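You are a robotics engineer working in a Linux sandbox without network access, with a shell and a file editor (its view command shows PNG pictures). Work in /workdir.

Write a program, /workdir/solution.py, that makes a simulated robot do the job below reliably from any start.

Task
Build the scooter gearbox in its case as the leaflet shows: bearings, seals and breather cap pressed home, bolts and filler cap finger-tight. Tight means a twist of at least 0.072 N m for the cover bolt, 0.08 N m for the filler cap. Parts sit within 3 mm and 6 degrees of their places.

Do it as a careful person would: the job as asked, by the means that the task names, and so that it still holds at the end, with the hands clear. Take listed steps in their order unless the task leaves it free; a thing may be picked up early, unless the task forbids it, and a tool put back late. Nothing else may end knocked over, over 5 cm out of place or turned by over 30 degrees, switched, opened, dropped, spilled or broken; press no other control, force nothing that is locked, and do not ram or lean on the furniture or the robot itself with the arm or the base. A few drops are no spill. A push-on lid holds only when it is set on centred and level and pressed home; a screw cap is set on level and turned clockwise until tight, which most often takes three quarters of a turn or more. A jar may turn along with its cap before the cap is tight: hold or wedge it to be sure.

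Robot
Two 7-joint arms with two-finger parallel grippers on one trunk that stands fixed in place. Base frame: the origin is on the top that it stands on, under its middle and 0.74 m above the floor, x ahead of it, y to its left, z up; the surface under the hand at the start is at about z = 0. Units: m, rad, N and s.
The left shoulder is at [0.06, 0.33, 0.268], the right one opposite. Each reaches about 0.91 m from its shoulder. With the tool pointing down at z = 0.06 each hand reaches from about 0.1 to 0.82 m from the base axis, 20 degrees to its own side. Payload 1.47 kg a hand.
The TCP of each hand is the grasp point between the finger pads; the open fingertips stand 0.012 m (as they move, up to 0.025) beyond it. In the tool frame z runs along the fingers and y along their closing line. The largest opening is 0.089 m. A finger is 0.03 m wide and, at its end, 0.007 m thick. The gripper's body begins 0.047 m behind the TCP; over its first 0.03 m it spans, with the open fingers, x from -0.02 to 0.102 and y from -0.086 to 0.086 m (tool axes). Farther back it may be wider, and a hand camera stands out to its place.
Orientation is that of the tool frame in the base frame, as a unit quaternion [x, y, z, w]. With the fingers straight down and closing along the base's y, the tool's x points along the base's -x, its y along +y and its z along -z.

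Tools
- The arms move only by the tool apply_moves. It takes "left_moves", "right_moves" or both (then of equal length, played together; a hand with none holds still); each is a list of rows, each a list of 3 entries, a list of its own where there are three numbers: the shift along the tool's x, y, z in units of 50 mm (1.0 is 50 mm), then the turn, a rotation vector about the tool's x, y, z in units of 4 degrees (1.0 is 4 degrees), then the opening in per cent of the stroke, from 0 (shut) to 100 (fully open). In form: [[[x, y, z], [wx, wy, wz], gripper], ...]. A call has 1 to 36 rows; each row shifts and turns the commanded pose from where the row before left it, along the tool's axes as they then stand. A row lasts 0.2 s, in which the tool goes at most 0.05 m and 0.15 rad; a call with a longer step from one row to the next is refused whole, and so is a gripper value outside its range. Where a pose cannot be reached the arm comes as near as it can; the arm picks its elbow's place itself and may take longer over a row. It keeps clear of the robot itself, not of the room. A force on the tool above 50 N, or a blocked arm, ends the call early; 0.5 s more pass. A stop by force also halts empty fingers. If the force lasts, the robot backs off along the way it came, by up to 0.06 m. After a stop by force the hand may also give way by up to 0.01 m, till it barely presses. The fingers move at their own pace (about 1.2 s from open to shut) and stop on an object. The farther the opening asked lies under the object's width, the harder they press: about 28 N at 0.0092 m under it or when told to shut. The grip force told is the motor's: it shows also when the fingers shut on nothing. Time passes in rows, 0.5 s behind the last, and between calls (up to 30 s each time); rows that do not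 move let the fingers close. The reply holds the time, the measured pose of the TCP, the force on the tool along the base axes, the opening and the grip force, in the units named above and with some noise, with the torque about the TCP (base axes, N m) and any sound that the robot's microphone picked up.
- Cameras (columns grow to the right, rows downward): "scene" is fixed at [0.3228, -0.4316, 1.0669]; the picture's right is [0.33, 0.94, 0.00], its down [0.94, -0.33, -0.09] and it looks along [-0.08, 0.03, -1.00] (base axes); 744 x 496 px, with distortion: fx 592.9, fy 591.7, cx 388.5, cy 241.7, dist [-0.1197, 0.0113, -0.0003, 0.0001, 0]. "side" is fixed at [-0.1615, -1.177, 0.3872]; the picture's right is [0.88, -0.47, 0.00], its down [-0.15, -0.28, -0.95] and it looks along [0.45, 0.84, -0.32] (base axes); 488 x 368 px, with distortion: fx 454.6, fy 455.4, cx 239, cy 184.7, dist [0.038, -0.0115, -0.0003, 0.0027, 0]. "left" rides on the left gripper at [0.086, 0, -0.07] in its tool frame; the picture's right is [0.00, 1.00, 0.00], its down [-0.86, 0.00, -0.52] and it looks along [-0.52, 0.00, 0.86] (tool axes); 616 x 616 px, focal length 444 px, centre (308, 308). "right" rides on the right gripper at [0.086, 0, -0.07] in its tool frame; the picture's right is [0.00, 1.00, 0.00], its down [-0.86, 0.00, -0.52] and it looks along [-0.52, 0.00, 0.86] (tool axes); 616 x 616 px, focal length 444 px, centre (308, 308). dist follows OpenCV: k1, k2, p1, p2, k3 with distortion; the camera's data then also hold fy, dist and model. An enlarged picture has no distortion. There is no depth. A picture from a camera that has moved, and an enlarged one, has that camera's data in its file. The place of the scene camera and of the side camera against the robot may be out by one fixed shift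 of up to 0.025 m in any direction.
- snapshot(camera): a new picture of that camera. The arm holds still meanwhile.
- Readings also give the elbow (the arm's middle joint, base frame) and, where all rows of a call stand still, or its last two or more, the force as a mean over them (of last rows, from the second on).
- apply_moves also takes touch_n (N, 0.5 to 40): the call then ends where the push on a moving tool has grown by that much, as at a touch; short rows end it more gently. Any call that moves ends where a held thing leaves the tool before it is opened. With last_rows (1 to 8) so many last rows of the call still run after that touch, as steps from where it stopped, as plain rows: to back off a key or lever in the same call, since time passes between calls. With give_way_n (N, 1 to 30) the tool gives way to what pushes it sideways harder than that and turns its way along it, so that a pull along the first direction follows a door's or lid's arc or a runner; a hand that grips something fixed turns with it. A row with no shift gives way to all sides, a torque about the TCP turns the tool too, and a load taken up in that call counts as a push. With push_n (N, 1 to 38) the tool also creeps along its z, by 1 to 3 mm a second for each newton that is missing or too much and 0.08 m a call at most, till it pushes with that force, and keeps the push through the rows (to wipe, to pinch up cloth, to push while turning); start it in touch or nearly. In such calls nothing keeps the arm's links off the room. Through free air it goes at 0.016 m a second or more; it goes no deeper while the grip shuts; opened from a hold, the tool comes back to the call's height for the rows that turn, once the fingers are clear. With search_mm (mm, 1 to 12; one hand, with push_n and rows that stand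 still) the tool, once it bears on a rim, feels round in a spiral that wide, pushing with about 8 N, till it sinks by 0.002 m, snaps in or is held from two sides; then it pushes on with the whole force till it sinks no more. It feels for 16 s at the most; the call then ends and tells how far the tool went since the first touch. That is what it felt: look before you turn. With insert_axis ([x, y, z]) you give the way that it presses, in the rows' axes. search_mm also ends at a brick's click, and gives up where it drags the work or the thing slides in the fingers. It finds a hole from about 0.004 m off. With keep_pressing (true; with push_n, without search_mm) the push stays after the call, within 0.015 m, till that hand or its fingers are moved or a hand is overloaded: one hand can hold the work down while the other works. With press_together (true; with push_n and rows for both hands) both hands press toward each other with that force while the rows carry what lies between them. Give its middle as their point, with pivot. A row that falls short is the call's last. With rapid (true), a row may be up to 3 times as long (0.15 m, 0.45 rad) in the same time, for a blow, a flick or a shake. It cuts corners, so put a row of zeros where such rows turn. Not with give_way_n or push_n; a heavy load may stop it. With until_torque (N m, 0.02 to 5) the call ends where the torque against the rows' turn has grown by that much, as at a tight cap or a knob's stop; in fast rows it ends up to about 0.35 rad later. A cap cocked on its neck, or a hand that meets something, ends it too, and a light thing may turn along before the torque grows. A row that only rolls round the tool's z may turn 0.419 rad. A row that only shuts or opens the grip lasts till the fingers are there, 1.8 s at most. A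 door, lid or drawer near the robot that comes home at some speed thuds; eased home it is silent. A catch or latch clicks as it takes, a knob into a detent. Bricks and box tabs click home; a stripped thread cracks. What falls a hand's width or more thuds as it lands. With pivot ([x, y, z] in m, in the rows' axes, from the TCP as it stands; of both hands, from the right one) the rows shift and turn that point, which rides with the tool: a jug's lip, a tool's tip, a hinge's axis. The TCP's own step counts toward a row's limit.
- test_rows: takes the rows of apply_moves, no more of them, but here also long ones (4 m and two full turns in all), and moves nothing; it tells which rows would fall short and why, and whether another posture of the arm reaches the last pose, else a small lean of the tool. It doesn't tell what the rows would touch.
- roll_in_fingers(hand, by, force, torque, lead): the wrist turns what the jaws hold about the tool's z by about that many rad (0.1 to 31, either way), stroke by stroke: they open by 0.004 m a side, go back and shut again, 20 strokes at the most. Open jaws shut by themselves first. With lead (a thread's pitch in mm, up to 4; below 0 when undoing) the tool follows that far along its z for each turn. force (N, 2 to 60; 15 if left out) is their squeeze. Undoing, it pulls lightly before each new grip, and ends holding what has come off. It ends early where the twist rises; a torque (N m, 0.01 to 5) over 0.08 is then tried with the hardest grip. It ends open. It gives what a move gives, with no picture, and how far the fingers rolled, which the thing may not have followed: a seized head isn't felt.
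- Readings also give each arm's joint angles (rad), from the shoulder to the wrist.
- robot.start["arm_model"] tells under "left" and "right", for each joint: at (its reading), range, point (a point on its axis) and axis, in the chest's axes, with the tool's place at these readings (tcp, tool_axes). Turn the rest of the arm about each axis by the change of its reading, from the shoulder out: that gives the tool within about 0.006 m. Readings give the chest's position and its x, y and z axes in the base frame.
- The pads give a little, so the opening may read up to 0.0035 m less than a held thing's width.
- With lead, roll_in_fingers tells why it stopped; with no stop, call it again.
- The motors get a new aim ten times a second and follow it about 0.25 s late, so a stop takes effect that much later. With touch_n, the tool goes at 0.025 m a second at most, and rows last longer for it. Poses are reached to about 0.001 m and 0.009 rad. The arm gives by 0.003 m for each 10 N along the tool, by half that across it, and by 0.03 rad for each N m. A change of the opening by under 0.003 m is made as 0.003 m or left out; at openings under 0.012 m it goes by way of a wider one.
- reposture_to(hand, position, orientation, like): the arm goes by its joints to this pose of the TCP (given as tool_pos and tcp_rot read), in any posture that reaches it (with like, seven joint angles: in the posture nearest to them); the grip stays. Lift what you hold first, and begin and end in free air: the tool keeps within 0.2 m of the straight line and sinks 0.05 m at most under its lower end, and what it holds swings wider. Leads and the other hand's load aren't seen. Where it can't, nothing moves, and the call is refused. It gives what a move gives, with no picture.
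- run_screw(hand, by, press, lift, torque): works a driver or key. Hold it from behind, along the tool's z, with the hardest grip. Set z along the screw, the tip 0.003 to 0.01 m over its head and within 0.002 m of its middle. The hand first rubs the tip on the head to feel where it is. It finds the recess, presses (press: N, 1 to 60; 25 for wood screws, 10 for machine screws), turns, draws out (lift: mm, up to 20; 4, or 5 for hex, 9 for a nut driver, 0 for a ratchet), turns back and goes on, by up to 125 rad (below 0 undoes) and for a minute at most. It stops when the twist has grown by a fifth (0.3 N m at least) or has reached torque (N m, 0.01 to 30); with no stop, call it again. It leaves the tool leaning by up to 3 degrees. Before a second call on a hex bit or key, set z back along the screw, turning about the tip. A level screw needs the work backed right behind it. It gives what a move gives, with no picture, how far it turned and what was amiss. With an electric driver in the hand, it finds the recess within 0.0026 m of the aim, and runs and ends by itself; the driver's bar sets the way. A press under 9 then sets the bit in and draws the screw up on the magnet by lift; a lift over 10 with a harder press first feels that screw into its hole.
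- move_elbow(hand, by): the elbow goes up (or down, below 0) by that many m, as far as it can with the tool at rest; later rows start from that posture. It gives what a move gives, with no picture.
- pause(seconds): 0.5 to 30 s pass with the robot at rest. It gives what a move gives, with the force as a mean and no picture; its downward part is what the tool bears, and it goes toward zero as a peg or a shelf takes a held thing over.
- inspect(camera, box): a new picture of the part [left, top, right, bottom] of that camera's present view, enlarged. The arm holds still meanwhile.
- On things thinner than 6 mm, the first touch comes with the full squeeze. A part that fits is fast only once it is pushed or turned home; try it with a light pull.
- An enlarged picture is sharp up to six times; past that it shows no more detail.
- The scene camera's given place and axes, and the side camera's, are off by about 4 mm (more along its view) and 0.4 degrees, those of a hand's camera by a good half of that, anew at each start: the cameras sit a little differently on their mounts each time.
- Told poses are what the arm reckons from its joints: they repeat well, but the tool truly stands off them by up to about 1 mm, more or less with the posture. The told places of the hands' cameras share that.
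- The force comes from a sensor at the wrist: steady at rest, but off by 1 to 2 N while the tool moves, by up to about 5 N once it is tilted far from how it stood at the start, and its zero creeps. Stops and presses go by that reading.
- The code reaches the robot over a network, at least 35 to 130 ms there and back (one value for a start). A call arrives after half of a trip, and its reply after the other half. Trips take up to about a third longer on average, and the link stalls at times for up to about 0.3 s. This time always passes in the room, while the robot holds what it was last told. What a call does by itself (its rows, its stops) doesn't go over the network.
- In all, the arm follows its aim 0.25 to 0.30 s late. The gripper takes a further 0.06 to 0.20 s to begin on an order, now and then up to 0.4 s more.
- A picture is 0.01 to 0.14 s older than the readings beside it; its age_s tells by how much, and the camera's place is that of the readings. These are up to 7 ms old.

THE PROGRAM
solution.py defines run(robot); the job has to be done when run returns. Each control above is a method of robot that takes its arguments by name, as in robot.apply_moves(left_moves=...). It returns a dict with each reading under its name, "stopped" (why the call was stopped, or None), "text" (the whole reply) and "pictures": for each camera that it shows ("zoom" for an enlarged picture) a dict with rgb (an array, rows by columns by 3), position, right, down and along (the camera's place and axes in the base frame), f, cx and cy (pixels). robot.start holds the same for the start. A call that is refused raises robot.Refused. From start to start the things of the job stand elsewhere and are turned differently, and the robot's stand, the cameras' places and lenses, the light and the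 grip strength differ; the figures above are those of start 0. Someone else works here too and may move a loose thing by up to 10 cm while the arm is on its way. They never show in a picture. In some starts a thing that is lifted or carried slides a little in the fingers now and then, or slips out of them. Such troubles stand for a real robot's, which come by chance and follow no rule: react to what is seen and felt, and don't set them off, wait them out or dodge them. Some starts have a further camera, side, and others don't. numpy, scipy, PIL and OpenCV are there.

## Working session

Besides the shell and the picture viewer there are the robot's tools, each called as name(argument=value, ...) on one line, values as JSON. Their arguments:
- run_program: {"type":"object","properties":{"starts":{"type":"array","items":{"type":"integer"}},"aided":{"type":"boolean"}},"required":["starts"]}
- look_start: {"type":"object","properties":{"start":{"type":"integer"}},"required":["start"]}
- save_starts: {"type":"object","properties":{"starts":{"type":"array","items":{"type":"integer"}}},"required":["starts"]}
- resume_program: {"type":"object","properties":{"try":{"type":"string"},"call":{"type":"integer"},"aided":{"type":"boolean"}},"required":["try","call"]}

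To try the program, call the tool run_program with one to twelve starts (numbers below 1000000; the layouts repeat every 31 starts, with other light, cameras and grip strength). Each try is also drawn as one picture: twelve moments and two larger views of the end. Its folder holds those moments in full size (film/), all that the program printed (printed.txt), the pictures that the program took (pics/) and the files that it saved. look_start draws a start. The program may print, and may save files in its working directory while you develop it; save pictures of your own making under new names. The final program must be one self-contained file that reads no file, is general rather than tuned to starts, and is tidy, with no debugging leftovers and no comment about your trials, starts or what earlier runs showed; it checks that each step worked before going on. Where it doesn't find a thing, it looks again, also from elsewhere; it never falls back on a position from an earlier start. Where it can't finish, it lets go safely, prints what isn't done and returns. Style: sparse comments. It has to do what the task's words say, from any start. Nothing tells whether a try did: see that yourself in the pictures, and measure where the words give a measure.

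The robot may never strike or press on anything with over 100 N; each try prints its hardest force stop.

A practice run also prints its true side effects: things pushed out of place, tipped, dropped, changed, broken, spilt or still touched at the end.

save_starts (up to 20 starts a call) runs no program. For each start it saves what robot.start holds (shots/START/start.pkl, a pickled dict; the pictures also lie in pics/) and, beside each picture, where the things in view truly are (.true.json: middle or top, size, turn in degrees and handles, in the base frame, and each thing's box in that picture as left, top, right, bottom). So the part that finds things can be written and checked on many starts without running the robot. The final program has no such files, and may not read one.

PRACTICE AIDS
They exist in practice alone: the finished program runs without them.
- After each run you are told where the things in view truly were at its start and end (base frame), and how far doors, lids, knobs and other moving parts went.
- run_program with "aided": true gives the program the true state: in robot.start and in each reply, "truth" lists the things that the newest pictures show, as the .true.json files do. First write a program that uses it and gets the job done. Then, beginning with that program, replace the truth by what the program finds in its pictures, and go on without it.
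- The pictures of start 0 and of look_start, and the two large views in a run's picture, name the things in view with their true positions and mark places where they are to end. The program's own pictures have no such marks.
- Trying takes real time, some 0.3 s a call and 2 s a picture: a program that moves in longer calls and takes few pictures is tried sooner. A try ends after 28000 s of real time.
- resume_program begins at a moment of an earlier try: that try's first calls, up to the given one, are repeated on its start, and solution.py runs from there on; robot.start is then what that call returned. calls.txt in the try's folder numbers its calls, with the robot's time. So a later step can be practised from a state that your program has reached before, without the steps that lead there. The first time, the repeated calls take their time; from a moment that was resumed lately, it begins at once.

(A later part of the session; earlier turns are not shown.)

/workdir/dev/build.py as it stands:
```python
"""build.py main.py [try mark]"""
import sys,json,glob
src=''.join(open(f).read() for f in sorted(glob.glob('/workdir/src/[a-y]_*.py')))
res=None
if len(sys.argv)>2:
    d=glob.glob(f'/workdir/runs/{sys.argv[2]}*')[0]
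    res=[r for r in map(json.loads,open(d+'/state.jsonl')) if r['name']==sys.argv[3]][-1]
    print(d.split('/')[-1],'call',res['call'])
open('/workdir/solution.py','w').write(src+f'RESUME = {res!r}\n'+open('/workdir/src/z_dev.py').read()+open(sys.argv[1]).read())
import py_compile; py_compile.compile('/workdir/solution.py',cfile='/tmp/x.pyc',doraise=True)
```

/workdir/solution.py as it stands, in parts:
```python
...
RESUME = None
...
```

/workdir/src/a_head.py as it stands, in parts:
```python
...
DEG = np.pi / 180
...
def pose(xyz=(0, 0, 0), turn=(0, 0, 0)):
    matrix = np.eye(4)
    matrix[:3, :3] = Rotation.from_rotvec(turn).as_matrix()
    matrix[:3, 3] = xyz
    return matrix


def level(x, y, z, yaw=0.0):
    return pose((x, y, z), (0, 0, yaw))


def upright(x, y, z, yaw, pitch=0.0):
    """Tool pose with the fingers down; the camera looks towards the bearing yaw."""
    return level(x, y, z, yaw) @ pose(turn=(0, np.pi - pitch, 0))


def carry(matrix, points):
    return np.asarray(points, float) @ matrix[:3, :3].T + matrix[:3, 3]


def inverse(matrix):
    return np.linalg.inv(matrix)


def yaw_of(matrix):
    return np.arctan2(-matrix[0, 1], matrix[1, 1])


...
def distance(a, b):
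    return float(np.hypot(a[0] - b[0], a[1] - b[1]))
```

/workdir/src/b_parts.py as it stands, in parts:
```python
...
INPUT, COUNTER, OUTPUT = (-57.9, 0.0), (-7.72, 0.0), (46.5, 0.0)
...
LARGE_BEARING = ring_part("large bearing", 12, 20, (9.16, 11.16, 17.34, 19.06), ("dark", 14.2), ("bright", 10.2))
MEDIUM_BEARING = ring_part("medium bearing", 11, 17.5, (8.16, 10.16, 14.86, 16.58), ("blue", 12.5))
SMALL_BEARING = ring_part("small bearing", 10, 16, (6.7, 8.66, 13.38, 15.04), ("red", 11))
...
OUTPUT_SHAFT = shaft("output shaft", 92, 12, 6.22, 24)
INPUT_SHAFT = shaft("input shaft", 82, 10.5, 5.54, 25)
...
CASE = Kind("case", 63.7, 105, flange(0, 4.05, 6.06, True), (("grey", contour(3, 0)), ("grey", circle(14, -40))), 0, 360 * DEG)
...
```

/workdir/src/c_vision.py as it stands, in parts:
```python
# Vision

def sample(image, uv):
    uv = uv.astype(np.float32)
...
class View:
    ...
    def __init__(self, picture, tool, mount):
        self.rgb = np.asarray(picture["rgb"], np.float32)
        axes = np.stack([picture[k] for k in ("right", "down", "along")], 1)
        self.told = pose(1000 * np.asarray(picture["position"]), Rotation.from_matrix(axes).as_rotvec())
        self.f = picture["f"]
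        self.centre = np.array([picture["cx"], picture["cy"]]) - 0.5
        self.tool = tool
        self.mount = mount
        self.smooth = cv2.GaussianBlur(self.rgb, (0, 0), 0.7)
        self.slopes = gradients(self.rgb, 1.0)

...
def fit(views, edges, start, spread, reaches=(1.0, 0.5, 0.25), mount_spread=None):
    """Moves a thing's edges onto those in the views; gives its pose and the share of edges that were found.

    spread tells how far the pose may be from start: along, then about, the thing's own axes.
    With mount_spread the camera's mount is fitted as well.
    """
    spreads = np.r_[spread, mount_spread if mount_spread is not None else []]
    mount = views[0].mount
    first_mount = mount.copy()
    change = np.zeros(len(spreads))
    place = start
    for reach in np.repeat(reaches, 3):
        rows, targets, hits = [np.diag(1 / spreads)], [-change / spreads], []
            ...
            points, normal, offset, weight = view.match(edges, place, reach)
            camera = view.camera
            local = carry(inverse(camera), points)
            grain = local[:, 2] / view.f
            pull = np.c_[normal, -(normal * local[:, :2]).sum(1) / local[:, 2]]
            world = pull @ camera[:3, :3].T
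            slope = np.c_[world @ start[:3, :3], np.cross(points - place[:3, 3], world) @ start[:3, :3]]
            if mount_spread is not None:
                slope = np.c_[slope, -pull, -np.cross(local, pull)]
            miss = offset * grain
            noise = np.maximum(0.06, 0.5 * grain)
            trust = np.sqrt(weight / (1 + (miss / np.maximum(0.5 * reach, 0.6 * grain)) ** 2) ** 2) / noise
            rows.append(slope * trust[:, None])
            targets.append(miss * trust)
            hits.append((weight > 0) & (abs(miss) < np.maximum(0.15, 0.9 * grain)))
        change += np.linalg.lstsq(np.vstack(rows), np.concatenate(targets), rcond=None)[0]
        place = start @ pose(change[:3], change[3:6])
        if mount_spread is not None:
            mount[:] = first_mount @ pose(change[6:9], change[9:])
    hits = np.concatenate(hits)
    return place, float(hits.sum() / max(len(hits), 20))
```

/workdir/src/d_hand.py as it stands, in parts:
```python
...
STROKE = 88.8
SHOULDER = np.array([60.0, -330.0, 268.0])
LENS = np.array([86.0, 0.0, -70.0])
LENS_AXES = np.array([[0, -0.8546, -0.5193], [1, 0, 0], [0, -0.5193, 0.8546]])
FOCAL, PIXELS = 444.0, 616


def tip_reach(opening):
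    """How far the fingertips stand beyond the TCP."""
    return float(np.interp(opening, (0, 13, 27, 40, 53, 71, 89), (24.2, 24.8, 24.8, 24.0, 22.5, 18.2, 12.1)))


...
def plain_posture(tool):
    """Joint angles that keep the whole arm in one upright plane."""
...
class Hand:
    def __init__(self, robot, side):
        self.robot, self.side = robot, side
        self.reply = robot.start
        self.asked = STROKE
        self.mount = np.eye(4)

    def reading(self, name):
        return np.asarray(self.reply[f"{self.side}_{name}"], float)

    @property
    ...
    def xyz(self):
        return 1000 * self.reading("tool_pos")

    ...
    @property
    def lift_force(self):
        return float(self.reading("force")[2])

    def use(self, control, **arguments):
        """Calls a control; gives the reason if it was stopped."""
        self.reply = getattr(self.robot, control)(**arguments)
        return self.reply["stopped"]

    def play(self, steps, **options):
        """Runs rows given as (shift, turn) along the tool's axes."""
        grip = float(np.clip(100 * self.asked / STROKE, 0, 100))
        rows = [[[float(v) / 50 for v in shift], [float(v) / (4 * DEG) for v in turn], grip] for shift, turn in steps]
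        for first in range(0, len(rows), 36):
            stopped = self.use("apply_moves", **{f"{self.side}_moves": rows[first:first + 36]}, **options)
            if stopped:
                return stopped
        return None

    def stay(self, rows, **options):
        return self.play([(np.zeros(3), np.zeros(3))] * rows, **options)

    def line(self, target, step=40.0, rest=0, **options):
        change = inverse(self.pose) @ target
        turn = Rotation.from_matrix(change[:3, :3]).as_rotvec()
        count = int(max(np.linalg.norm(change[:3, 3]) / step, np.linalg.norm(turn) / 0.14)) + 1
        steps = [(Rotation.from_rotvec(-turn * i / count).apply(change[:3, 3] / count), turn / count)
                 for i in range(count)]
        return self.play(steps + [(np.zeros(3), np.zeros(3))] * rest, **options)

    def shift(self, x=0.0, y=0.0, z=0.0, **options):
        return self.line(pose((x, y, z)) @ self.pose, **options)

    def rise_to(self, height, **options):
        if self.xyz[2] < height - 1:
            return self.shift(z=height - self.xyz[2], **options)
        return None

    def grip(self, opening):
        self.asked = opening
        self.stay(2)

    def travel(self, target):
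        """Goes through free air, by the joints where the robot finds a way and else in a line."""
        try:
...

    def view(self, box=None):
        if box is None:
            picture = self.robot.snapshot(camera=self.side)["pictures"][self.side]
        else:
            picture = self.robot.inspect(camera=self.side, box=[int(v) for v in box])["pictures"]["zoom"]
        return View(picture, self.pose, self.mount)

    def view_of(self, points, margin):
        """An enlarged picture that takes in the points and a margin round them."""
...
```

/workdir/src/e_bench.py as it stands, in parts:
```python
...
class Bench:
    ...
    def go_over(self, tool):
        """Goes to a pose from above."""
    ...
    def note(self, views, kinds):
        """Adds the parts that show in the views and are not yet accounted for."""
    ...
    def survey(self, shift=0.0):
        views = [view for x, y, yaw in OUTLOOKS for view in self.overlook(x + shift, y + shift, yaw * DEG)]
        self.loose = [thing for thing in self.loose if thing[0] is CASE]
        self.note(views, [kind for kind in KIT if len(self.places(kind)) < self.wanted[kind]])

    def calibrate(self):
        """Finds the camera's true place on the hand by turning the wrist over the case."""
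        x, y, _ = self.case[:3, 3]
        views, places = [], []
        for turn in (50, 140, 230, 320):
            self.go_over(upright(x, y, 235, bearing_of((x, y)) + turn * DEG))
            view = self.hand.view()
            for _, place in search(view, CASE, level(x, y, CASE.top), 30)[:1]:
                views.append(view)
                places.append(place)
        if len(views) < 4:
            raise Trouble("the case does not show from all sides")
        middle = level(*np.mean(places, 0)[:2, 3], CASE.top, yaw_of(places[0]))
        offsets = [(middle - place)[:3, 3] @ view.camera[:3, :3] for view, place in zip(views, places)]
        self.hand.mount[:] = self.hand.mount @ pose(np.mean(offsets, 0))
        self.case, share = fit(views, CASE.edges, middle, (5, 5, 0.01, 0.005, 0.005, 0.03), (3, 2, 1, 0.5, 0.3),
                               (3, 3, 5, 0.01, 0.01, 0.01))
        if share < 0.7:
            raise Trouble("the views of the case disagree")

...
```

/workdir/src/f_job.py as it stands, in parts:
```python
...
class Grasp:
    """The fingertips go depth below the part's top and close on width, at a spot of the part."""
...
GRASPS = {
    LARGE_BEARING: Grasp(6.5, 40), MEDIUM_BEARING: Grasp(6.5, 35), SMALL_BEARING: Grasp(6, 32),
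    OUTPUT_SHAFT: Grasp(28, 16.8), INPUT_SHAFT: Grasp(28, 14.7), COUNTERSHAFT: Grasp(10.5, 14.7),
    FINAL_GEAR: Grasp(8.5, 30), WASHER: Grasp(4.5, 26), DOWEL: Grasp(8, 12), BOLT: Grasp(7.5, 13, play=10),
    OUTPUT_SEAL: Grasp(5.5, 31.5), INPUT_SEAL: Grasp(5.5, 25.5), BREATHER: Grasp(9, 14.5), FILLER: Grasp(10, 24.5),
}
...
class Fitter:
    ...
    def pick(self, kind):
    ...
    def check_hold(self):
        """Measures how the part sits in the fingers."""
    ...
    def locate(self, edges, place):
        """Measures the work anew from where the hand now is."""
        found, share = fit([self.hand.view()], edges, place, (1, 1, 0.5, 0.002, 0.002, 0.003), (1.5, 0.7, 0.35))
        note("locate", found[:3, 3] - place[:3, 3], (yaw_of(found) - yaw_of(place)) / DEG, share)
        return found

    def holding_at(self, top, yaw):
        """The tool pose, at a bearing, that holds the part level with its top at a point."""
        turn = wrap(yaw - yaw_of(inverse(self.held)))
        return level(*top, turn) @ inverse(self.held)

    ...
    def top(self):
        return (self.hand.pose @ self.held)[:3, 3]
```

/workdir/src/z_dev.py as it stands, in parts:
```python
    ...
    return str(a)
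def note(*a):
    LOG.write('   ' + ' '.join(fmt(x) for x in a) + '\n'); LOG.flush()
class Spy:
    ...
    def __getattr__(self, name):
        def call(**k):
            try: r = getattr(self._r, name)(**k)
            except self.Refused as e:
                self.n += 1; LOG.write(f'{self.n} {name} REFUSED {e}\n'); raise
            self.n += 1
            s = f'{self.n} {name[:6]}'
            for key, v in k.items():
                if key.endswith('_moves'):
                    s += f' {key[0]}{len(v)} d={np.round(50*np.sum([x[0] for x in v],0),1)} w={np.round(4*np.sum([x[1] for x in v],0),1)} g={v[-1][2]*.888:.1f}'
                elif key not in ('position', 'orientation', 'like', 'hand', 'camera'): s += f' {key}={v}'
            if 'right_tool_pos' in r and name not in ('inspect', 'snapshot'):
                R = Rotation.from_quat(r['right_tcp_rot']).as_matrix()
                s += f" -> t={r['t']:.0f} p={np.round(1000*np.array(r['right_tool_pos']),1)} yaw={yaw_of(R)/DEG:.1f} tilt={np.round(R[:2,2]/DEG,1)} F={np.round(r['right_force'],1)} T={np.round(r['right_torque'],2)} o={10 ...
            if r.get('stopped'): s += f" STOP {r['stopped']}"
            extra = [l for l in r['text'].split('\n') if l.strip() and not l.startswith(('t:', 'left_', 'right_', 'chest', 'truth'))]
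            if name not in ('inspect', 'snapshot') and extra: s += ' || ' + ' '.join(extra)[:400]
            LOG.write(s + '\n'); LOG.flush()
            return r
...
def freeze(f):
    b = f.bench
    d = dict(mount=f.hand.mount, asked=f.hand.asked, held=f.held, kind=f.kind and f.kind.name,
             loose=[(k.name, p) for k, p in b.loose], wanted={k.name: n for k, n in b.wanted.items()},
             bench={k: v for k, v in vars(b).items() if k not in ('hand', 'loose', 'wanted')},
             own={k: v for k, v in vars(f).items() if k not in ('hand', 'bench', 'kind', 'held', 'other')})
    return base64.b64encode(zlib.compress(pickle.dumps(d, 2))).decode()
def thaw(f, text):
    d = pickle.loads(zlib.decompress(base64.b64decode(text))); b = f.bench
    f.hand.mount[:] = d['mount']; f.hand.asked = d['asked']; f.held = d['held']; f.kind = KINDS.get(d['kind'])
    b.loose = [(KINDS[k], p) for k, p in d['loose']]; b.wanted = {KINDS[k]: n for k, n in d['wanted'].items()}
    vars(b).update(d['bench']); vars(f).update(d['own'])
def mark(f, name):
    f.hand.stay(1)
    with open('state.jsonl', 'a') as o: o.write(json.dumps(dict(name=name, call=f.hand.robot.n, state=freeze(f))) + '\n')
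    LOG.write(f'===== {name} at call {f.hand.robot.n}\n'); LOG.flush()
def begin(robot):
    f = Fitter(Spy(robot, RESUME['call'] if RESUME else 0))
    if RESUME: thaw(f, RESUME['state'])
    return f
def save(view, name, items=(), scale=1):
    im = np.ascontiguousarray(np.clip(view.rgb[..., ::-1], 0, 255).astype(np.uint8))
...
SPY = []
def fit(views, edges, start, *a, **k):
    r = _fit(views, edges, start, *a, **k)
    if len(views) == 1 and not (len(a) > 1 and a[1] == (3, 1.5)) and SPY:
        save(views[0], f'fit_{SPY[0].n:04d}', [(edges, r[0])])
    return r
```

View /tmp/m.jpg

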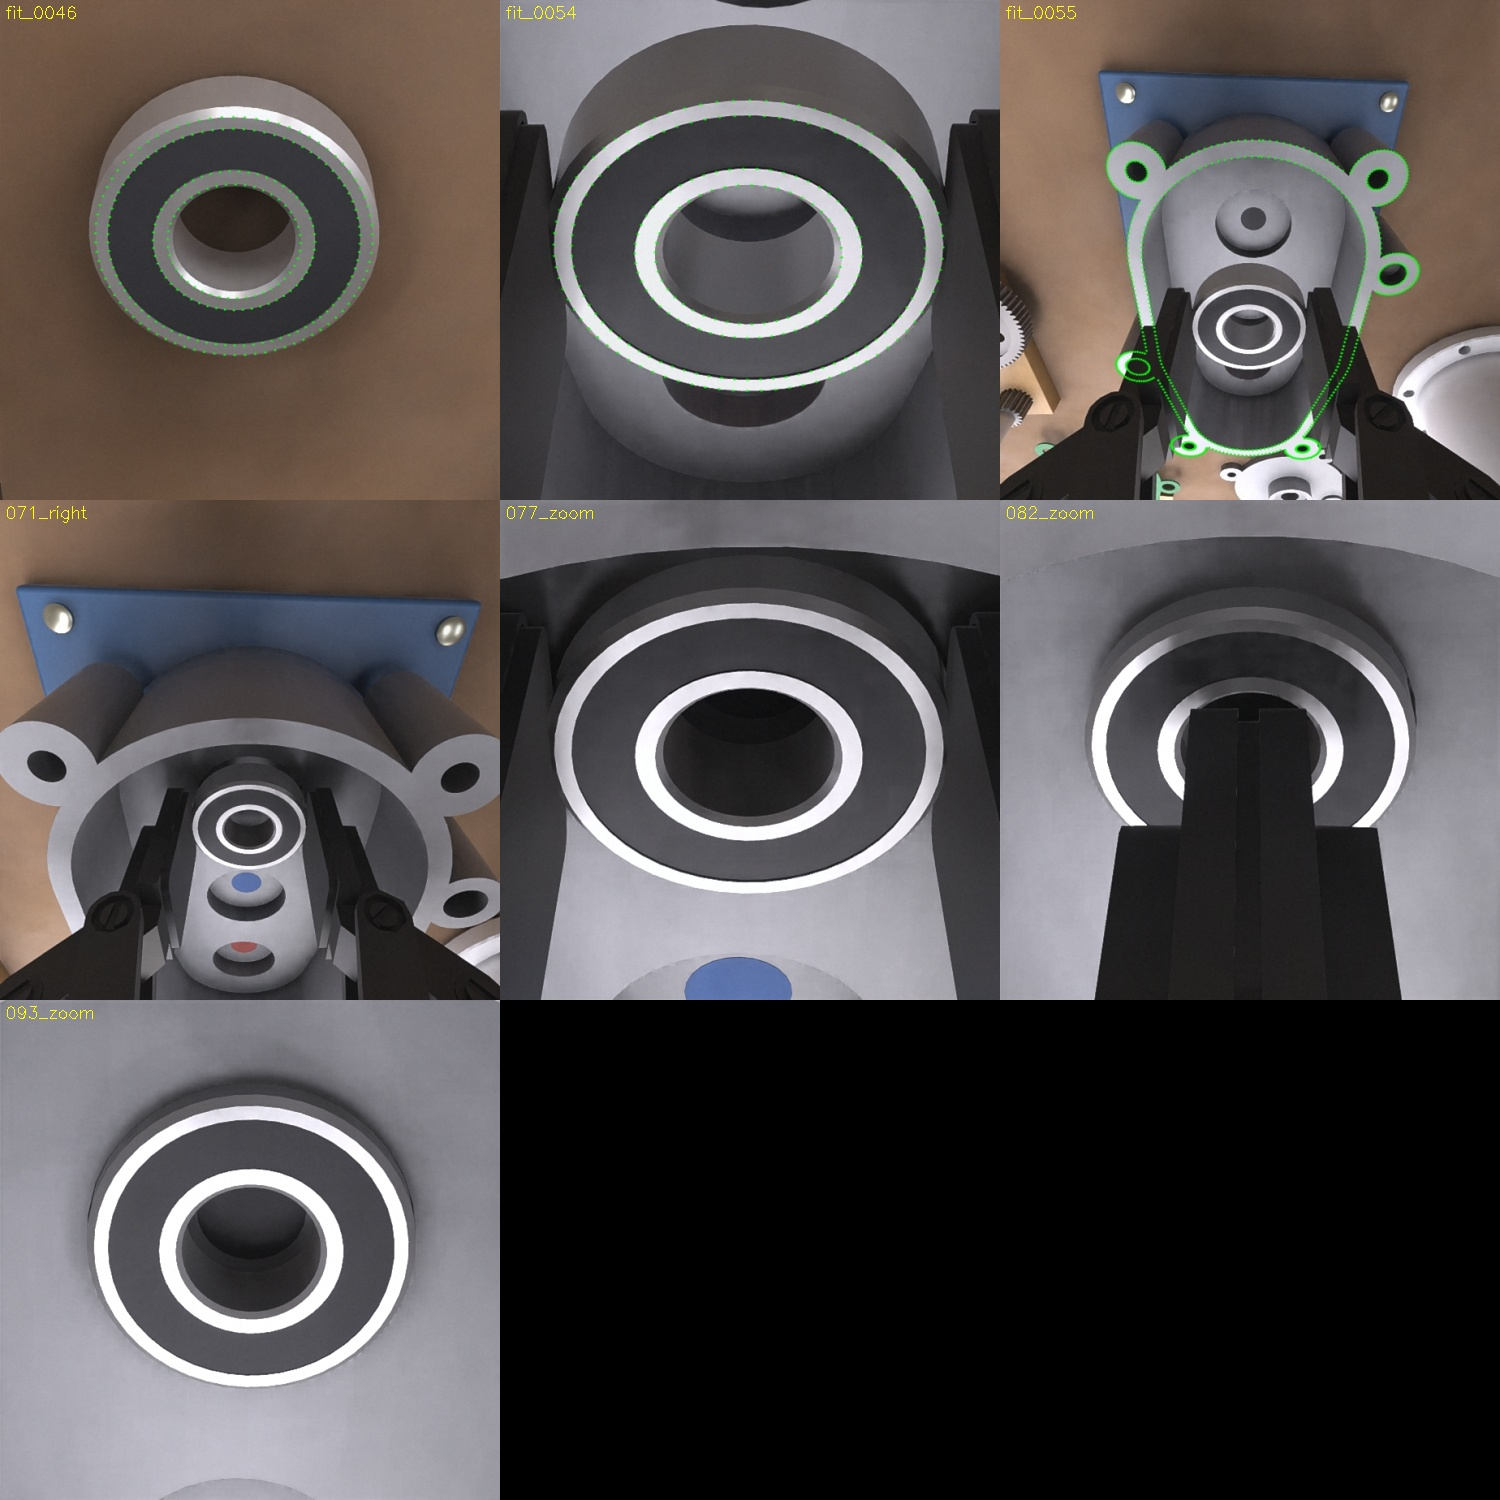

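```bash
cd /workdir; python - <<'EOF'
s=open('src/d_hand.py').read()
cam='''LENS = np.array([86.0, 0.0, -70.0])
LENS_AXES = np.array([[0, -0.8546, -0.5193], [1, 0, 0], [0, -0.5193, 0.8546]])
FOCAL, PIXELS = 444.0, 616
'''
s=s.replace(cam,'GIVE = np.array([0.14, 0.14, 0.3])  # mm for each N\n')
s=s.replace('''        self.mount = np.eye(4)

''','''        self.mount = np.eye(4)
        self.aim = self.pose
        self.snapped = False

''')
s=s.replace('''    def lift_force(self):
        return float(self.reading("force")[2])
''','''    def force(self):
        return self.reading("force")
''')
i=s.index('    def use('); j=s.index('    def view(self')
s=s[:i]+'''    def use(self, control, **arguments):
        """Calls a control; gives the reason if it was stopped."""
        self.reply = getattr(self.robot, control)(**arguments)
        self.snapped |= any(line.startswith("heard") and "snap" in line for line in self.reply["text"].splitlines())
        return self.reply["stopped"]

    def follow(self, path, **options):
        """Takes the commanded pose through a list of poses, one for each row."""
        grip = float(np.clip(100 * self.asked / STROKE, 0, 100))
        for first in range(0, len(path), 36):
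            poses = [self.aim] + list(path[first:first + 36])
            steps = [inverse(a) @ b for a, b in zip(poses, poses[1:])]
            rows = [[list(np.round(step[:3, 3] / 50, 6)), list(np.round(turn_of(step) / (4 * DEG), 6)), grip]
                    for step in steps]
            stopped = self.use("apply_moves", **{f"{self.side}_moves": rows}, **options)
            self.aim = poses[-1]
            if stopped or "push_n" in options:
                self.aim = min(poses, key=lambda p: np.linalg.norm(p[:3, 3] - self.xyz)
                               + 50 * np.linalg.norm(turn_of(inverse(p) @ self.pose))).copy()
                self.aim[2, 3] = self.xyz[2] - GIVE[2] * self.force[2] * ("push_n" in options)
            error = inverse(self.aim) @ self.pose
            note("err", self.xyz - self.aim[:3, 3], self.aim[:3, :3] @ turn_of(error) / DEG)
            if np.linalg.norm(self.force) < 3 and np.linalg.norm([*error[:3, 3], *(100 * turn_of(error))]) > 2.5:
                self.aim = self.pose
            if stopped:
                return stopped
        return None

    def stay(self, rows, **options):
        return self.follow([self.aim] * rows, **options)

    def line(self, target, step=40.0, rest=0, **options):
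        shift, turn = target[:3, 3] - self.aim[:3, 3], turn_of(inverse(self.aim) @ target)
        count = int(max(np.linalg.norm(shift) / step, np.linalg.norm(turn) / 0.14)) + 1
        path = [pose(shift * i / count) @ self.aim @ pose(turn=turn * i / count) for i in range(1, count + 1)]
        return self.follow(path + [target] * rest, **options)

    def shift(self, x=0.0, y=0.0, z=0.0, **options):
        return self.line(pose((x, y, z)) @ self.aim, **options)

    def rise_to(self, height, **options):
        if self.aim[2, 3] < height - 1:
            return self.shift(z=height - self.aim[2, 3], **options)
        return None

    def grip(self, opening):
        self.asked = opening
        self.stay(2)

    def bear_down(self, force):
        """Builds up a straight push, cancelling the side force that the arm's give brings."""
        for _ in range(8):
            wanting = force - self.force[2]
            if wanting < 1.5 or self.shift(*GIVE * (*self.force[:2], -min(wanting + 1, 13)), step=1.5):
                break

    def travel(self, target):
        """Goes through free air, by the joints where the robot finds a way and else in a line."""
        try:
            stopped = self.use("reposture_to", hand=self.side, position=list(target[:3, 3] / 1000),
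                               orientation=list(Rotation.from_matrix(target[:3, :3]).as_quat()),
                               like=plain_posture(target))
            self.aim = self.pose if stopped else target
        except self.robot.Refused:
            self.line(target)

'''+s[j:]
open('src/d_hand.py','w').write(s)

s=open('src/a_head.py').read()
s=s.replace('''def yaw_of(''','''def turn_of(matrix):
    return Rotation.from_matrix(matrix[:3, :3]).as_rotvec()


def yaw_of(''')
open('src/a_head.py','w').write(s)

s=open('src/c_vision.py').read()
s=s.replace('# Vision\n\n','# Vision\n\n'+cam+'\n\n')
s=s.replace("slope = np.c_[slope, -pull, -np.cross(local, pull)]","slope = np.c_[slope, -pull, -np.cross(local, pull) @ LENS_AXES.T]")
s=s.replace("pose(change[6:9], change[9:])","pose(change[6:9], change[9:] @ LENS_AXES)")
s=s.replace("With mount_spread the camera's mount is fitted as well.","With mount_spread the camera's mount is fitted as well; its turns are about the tool's axes.")
s=s.replace("Rotation.from_matrix(axes).as_rotvec())","turn_of(axes))")
open('src/c_vision.py','w').write(s)
s=open('src/e_bench.py').read()
s=s.replace("(3, 3, 5, 0.01, 0.01, 0.01))","(3, 3, 5, 0.01, 0.01, 1e-6))")
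open('src/e_bench.py','w').write(s)

s=open('src/f_job.py').read()
s=s.replace("Grasp(6.5, 40), MEDIUM_BEARING: Grasp(6.5, 35), SMALL_BEARING: Grasp(6, 32)","Grasp(6.5, 39.6), MEDIUM_BEARING: Grasp(6, 34.6), SMALL_BEARING: Grasp(5.5, 31.6)")
s=s.rstrip()+'''

    def hover(self, kind, spot, height, yaw, gap):
        """Brings the held part over its seat and measures both; gives the place of the part's top when home."""
        bench = self.bench
        bench.go_over(self.holding_at(carry(bench.case, (*spot, bench.built_up - CASE.top + kind.height + gap)), yaw))
        self.check_hold()
        return carry(self.locate(CASE.edges, bench.case), (*spot, height - CASE.top))

    def line_up(self, top, yaw):
        """Lowers the part to a point just short of its seat and makes sure that it is centred there."""
        hand = self.hand
        hand.line(self.holding_at(top + (0, 0, 8), yaw), step=15, touch_n=8)
        for _ in range(4):
            hand.line(self.holding_at(top, yaw), step=4, touch_n=8)
            foot = carry(hand.pose @ self.held, (0, 0, -self.kind.height))
            note("lined", foot - top)
            if distance(foot, top) < 0.5:
                break
            hand.shift(z=4)

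    def sink(self, top, yaw, force=6):
        """Lowers the part gently; gives how far short of the point it stops."""
        self.hand.line(self.holding_at(top, yaw), step=2, touch_n=force)
        note("sunk", self.top - top, self.hand.force)
        return self.top[2] - top[2]

    def let_go(self, play=4.0):
        hand = self.hand
        hand.grip(hand.opening + play)
        hand.shift(z=GRASPS[self.kind].depth + 6, step=5)
        self.bench.wanted[self.kind] -= 1
        self.kind = None

    def press(self, top, yaw, opening):
        """Presses a part home with the fingertips."""
        hand = self.hand
        tool = upright(*top + (0, 0, tip_reach(opening)), yaw)
        hand.grip(opening)
        hand.line(pose((0, 0, -3)) @ tool, step=1.5, touch_n=4)
        note("touch", hand.tips - top[2])
        for force in (15, 28, 38, 46):
            if not hand.snapped:
                hand.bear_down(force)
                note("press", hand.tips - top[2], hand.force, hand.snapped)
        hand.line(pose((0, 0, 8)) @ tool, step=5)


'''
open('src/f_job.py','w').write(s)
s=open('src/z_dev.py').read()
s=s.replace("not l.startswith(('t:', 'left_', 'right_', 'chest', 'truth'))","not l.startswith(('t:', 'left_', 'right_', 'chest', 'truth', 'stopped')) and 'joints allow' not in l")
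s=s.replace("""s += f" STOP {r['stopped']}\"""","""s += " STOP " + r['stopped'].replace('the force on the tool changed by as much as was asked', 'touch').split('; the commanded pose now')[0]""")
s=s.replace("d = dict(mount=f.hand.mount,","d = dict(aim=f.hand.aim, mount=f.hand.mount,").replace("f.hand.mount[:] = d['mount'];","f.hand.aim = d['aim']; f.hand.mount[:] = d['mount'];")
s=s.replace("def note(*a):\n","ERR = open('err.txt', 'w')\ndef note(*a):\n    if a and isinstance(a[0], str) and a[0] == 'err': ERR.write(f'{SPY[0].n} ' + ' '.join(f'{x:.2f}' for x in np.r_[a[1], a[2]]) + '\\n'); ERR.flush(); return\n")
s=s.replace("    if RESUME: thaw(f, RESUME['state'])\n","    if RESUME: thaw(f, RESUME['state'])\n    SPY.append(f.hand.robot)\n")
open('src/z_dev.py','w').write(s)
EOF
cat > dev/m1.py <<'EOF'
def run(robot):
    f = begin(robot); hand, bench = f.hand, f.bench
    left = Hand(hand.robot, 'left')
    left.rise_to(390); left.line(upright(320,170,400,-20*DEG))
    bench.survey()
    bench.calibrate()
    note(bench.case, hand.mount)
    mark(f, 'start')
    for kind, spot, turn in ((SMALL_BEARING, INPUT, 0), (MEDIUM_BEARING, COUNTER, 180), (LARGE_BEARING, OUTPUT, 180)):
        f.pick(kind)
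        yaw = yaw_of(bench.case) + turn * DEG
        seat = f.hover(kind, spot, 15.7 + kind.height, yaw, 20)
        hand.snapped = False
        f.line_up(seat + (0, 0, 10), yaw)
        f.sink(np.r_[seat[:2], seat[2] - kind.height + 8 + GRASPS[kind].depth + 0.8], yaw)
        hand.view()
        f.let_go(3)
        f.press(seat, yaw, 0)
        note(hand.reply.keys())
        mark(f, kind.name)
    for kind, spot, turn, z in ((OUTPUT_SHAFT, OUTPUT, 180, 112), (INPUT_SHAFT, INPUT, 0, 100)):
        f.pick(kind)
        yaw = yaw_of(bench.case) + turn * DEG
        seat = f.hover(kind, spot, z, yaw, 10)
        f.line_up(seat + (0, 0, 11), yaw)
        if f.sink(seat + (0, 0, -2), yaw) > 3:
            hand.bear_down(8); note(f.top - seat)
        hand.view()
        f.let_go(6)
        hand.shift(z=30); v = hand.view_of(seat, 20)
        note('rest', fit([v], kind.edges, level(*seat), (2, 2, 1, .02, .02, .001), (2, 1, .5, .25))[0][:3, 3] - seat)
        mark(f, kind.name)
EOF
python dev/build.py dev/m1.py
```

```text
(no output)
```

run_program(starts=[0])

```text
start 0: the program crashed; ended at 208 s after 135 calls; force stops 0; side effects: none; picture: runs/010_start0/film.png
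truly, at the start (base frame, m): input shaft middle [0.417, -0.317, 0.047], turned -87.0 degrees; countershaft middle [0.422, -0.402, 0.032], turned -87.0 degrees; output shaft middle [0.427, -0.487, 0.052], turned -87.0 degrees; final gear middle [0.273, -0.648, 0.011], turned -94.0 degrees; thrust washer middle [0.386, -0.597, 0.015], turned -106.0 degrees; hollow dowel middle [0.116, -0.6, 0.009], turned -68.0 degrees; hollow dowel middle [0.203, -0.604, 0.009], turned -57.0 degrees; case gasket middle [0.375, -0.154, 0.013], turned -97.0 degrees; gearbox cover middle [0.176, -0.138, 0.009], turned -68.0 degrees; small ball bearing middle [0.156, -0.641, 0.005], turned -98.0 degrees; medium ball bearing middle [0.157, -0.718, 0.006], turned -82.0 degrees; large ball bearing middle [0.07, -0.696, 0.006], turned -77.0 degrees; cover bolt middle [0.448, -0.548, 0.018], turned -88.0 degrees; cover bolt middle [0.45, -0.584, 0.018], turned -88.0 degrees; cover bolt middle [0.451, -0.62, 0.018], turned -88.0 degrees; cover bolt middle [0.452, -0.656, 0.018], turned -88.0 degrees
truly, at the end (base frame, m): input shaft middle [0.417, -0.317, 0.047], turned -87.0 degrees; countershaft middle [0.422, -0.402, 0.032], turned -87.0 degrees; output shaft middle [0.427, -0.487, 0.052], turned -87.0 degrees; final gear middle [0.273, -0.648, 0.011], turned -94.0 degrees; thrust washer middle [0.386, -0.597, 0.015], turned -106.0 degrees; hollow dowel middle [0.116, -0.6, 0.009], turned -68.0 degrees; hollow dowel middle [0.203, -0.604, 0.009], turned -57.0 degrees; case gasket middle [0.375, -0.154, 0.013], turned -97.0 degrees; gearbox cover middle [0.176, -0.138, 0.009], turned -68.0 degrees; small ball bearing middle [0.24, -0.373, 0.021], turned -142.0 degrees; medium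 ball bearing middle [0.24, -0.423, 0.022], turned 108.0 degrees; large ball bearing middle [0.24, -0.477, 0.022], turned -78.0 degrees; cover bolt middle [0.448, -0.548, 0.018], turned -88.0 degrees; cover bolt middle [0.45, -0.584, 0.018], turned -88.0 degrees; cover bolt middle [0.451, -0.62, 0.018], turned -88.0 degrees; cover bolt middle [0.452, -0.656, 0.018], turned -88.0 degrees
Traceback (most recent call last):
  File "solution.py", line 946, in run
    f.pick(kind)
    ~~~~~~^^^^^^
  File "solution.py", line 764, in pick
    raise Trouble(f"the {kind.name} is no longer where it was")
<run_path>.Trouble: the output shaft is no longer where it was
```

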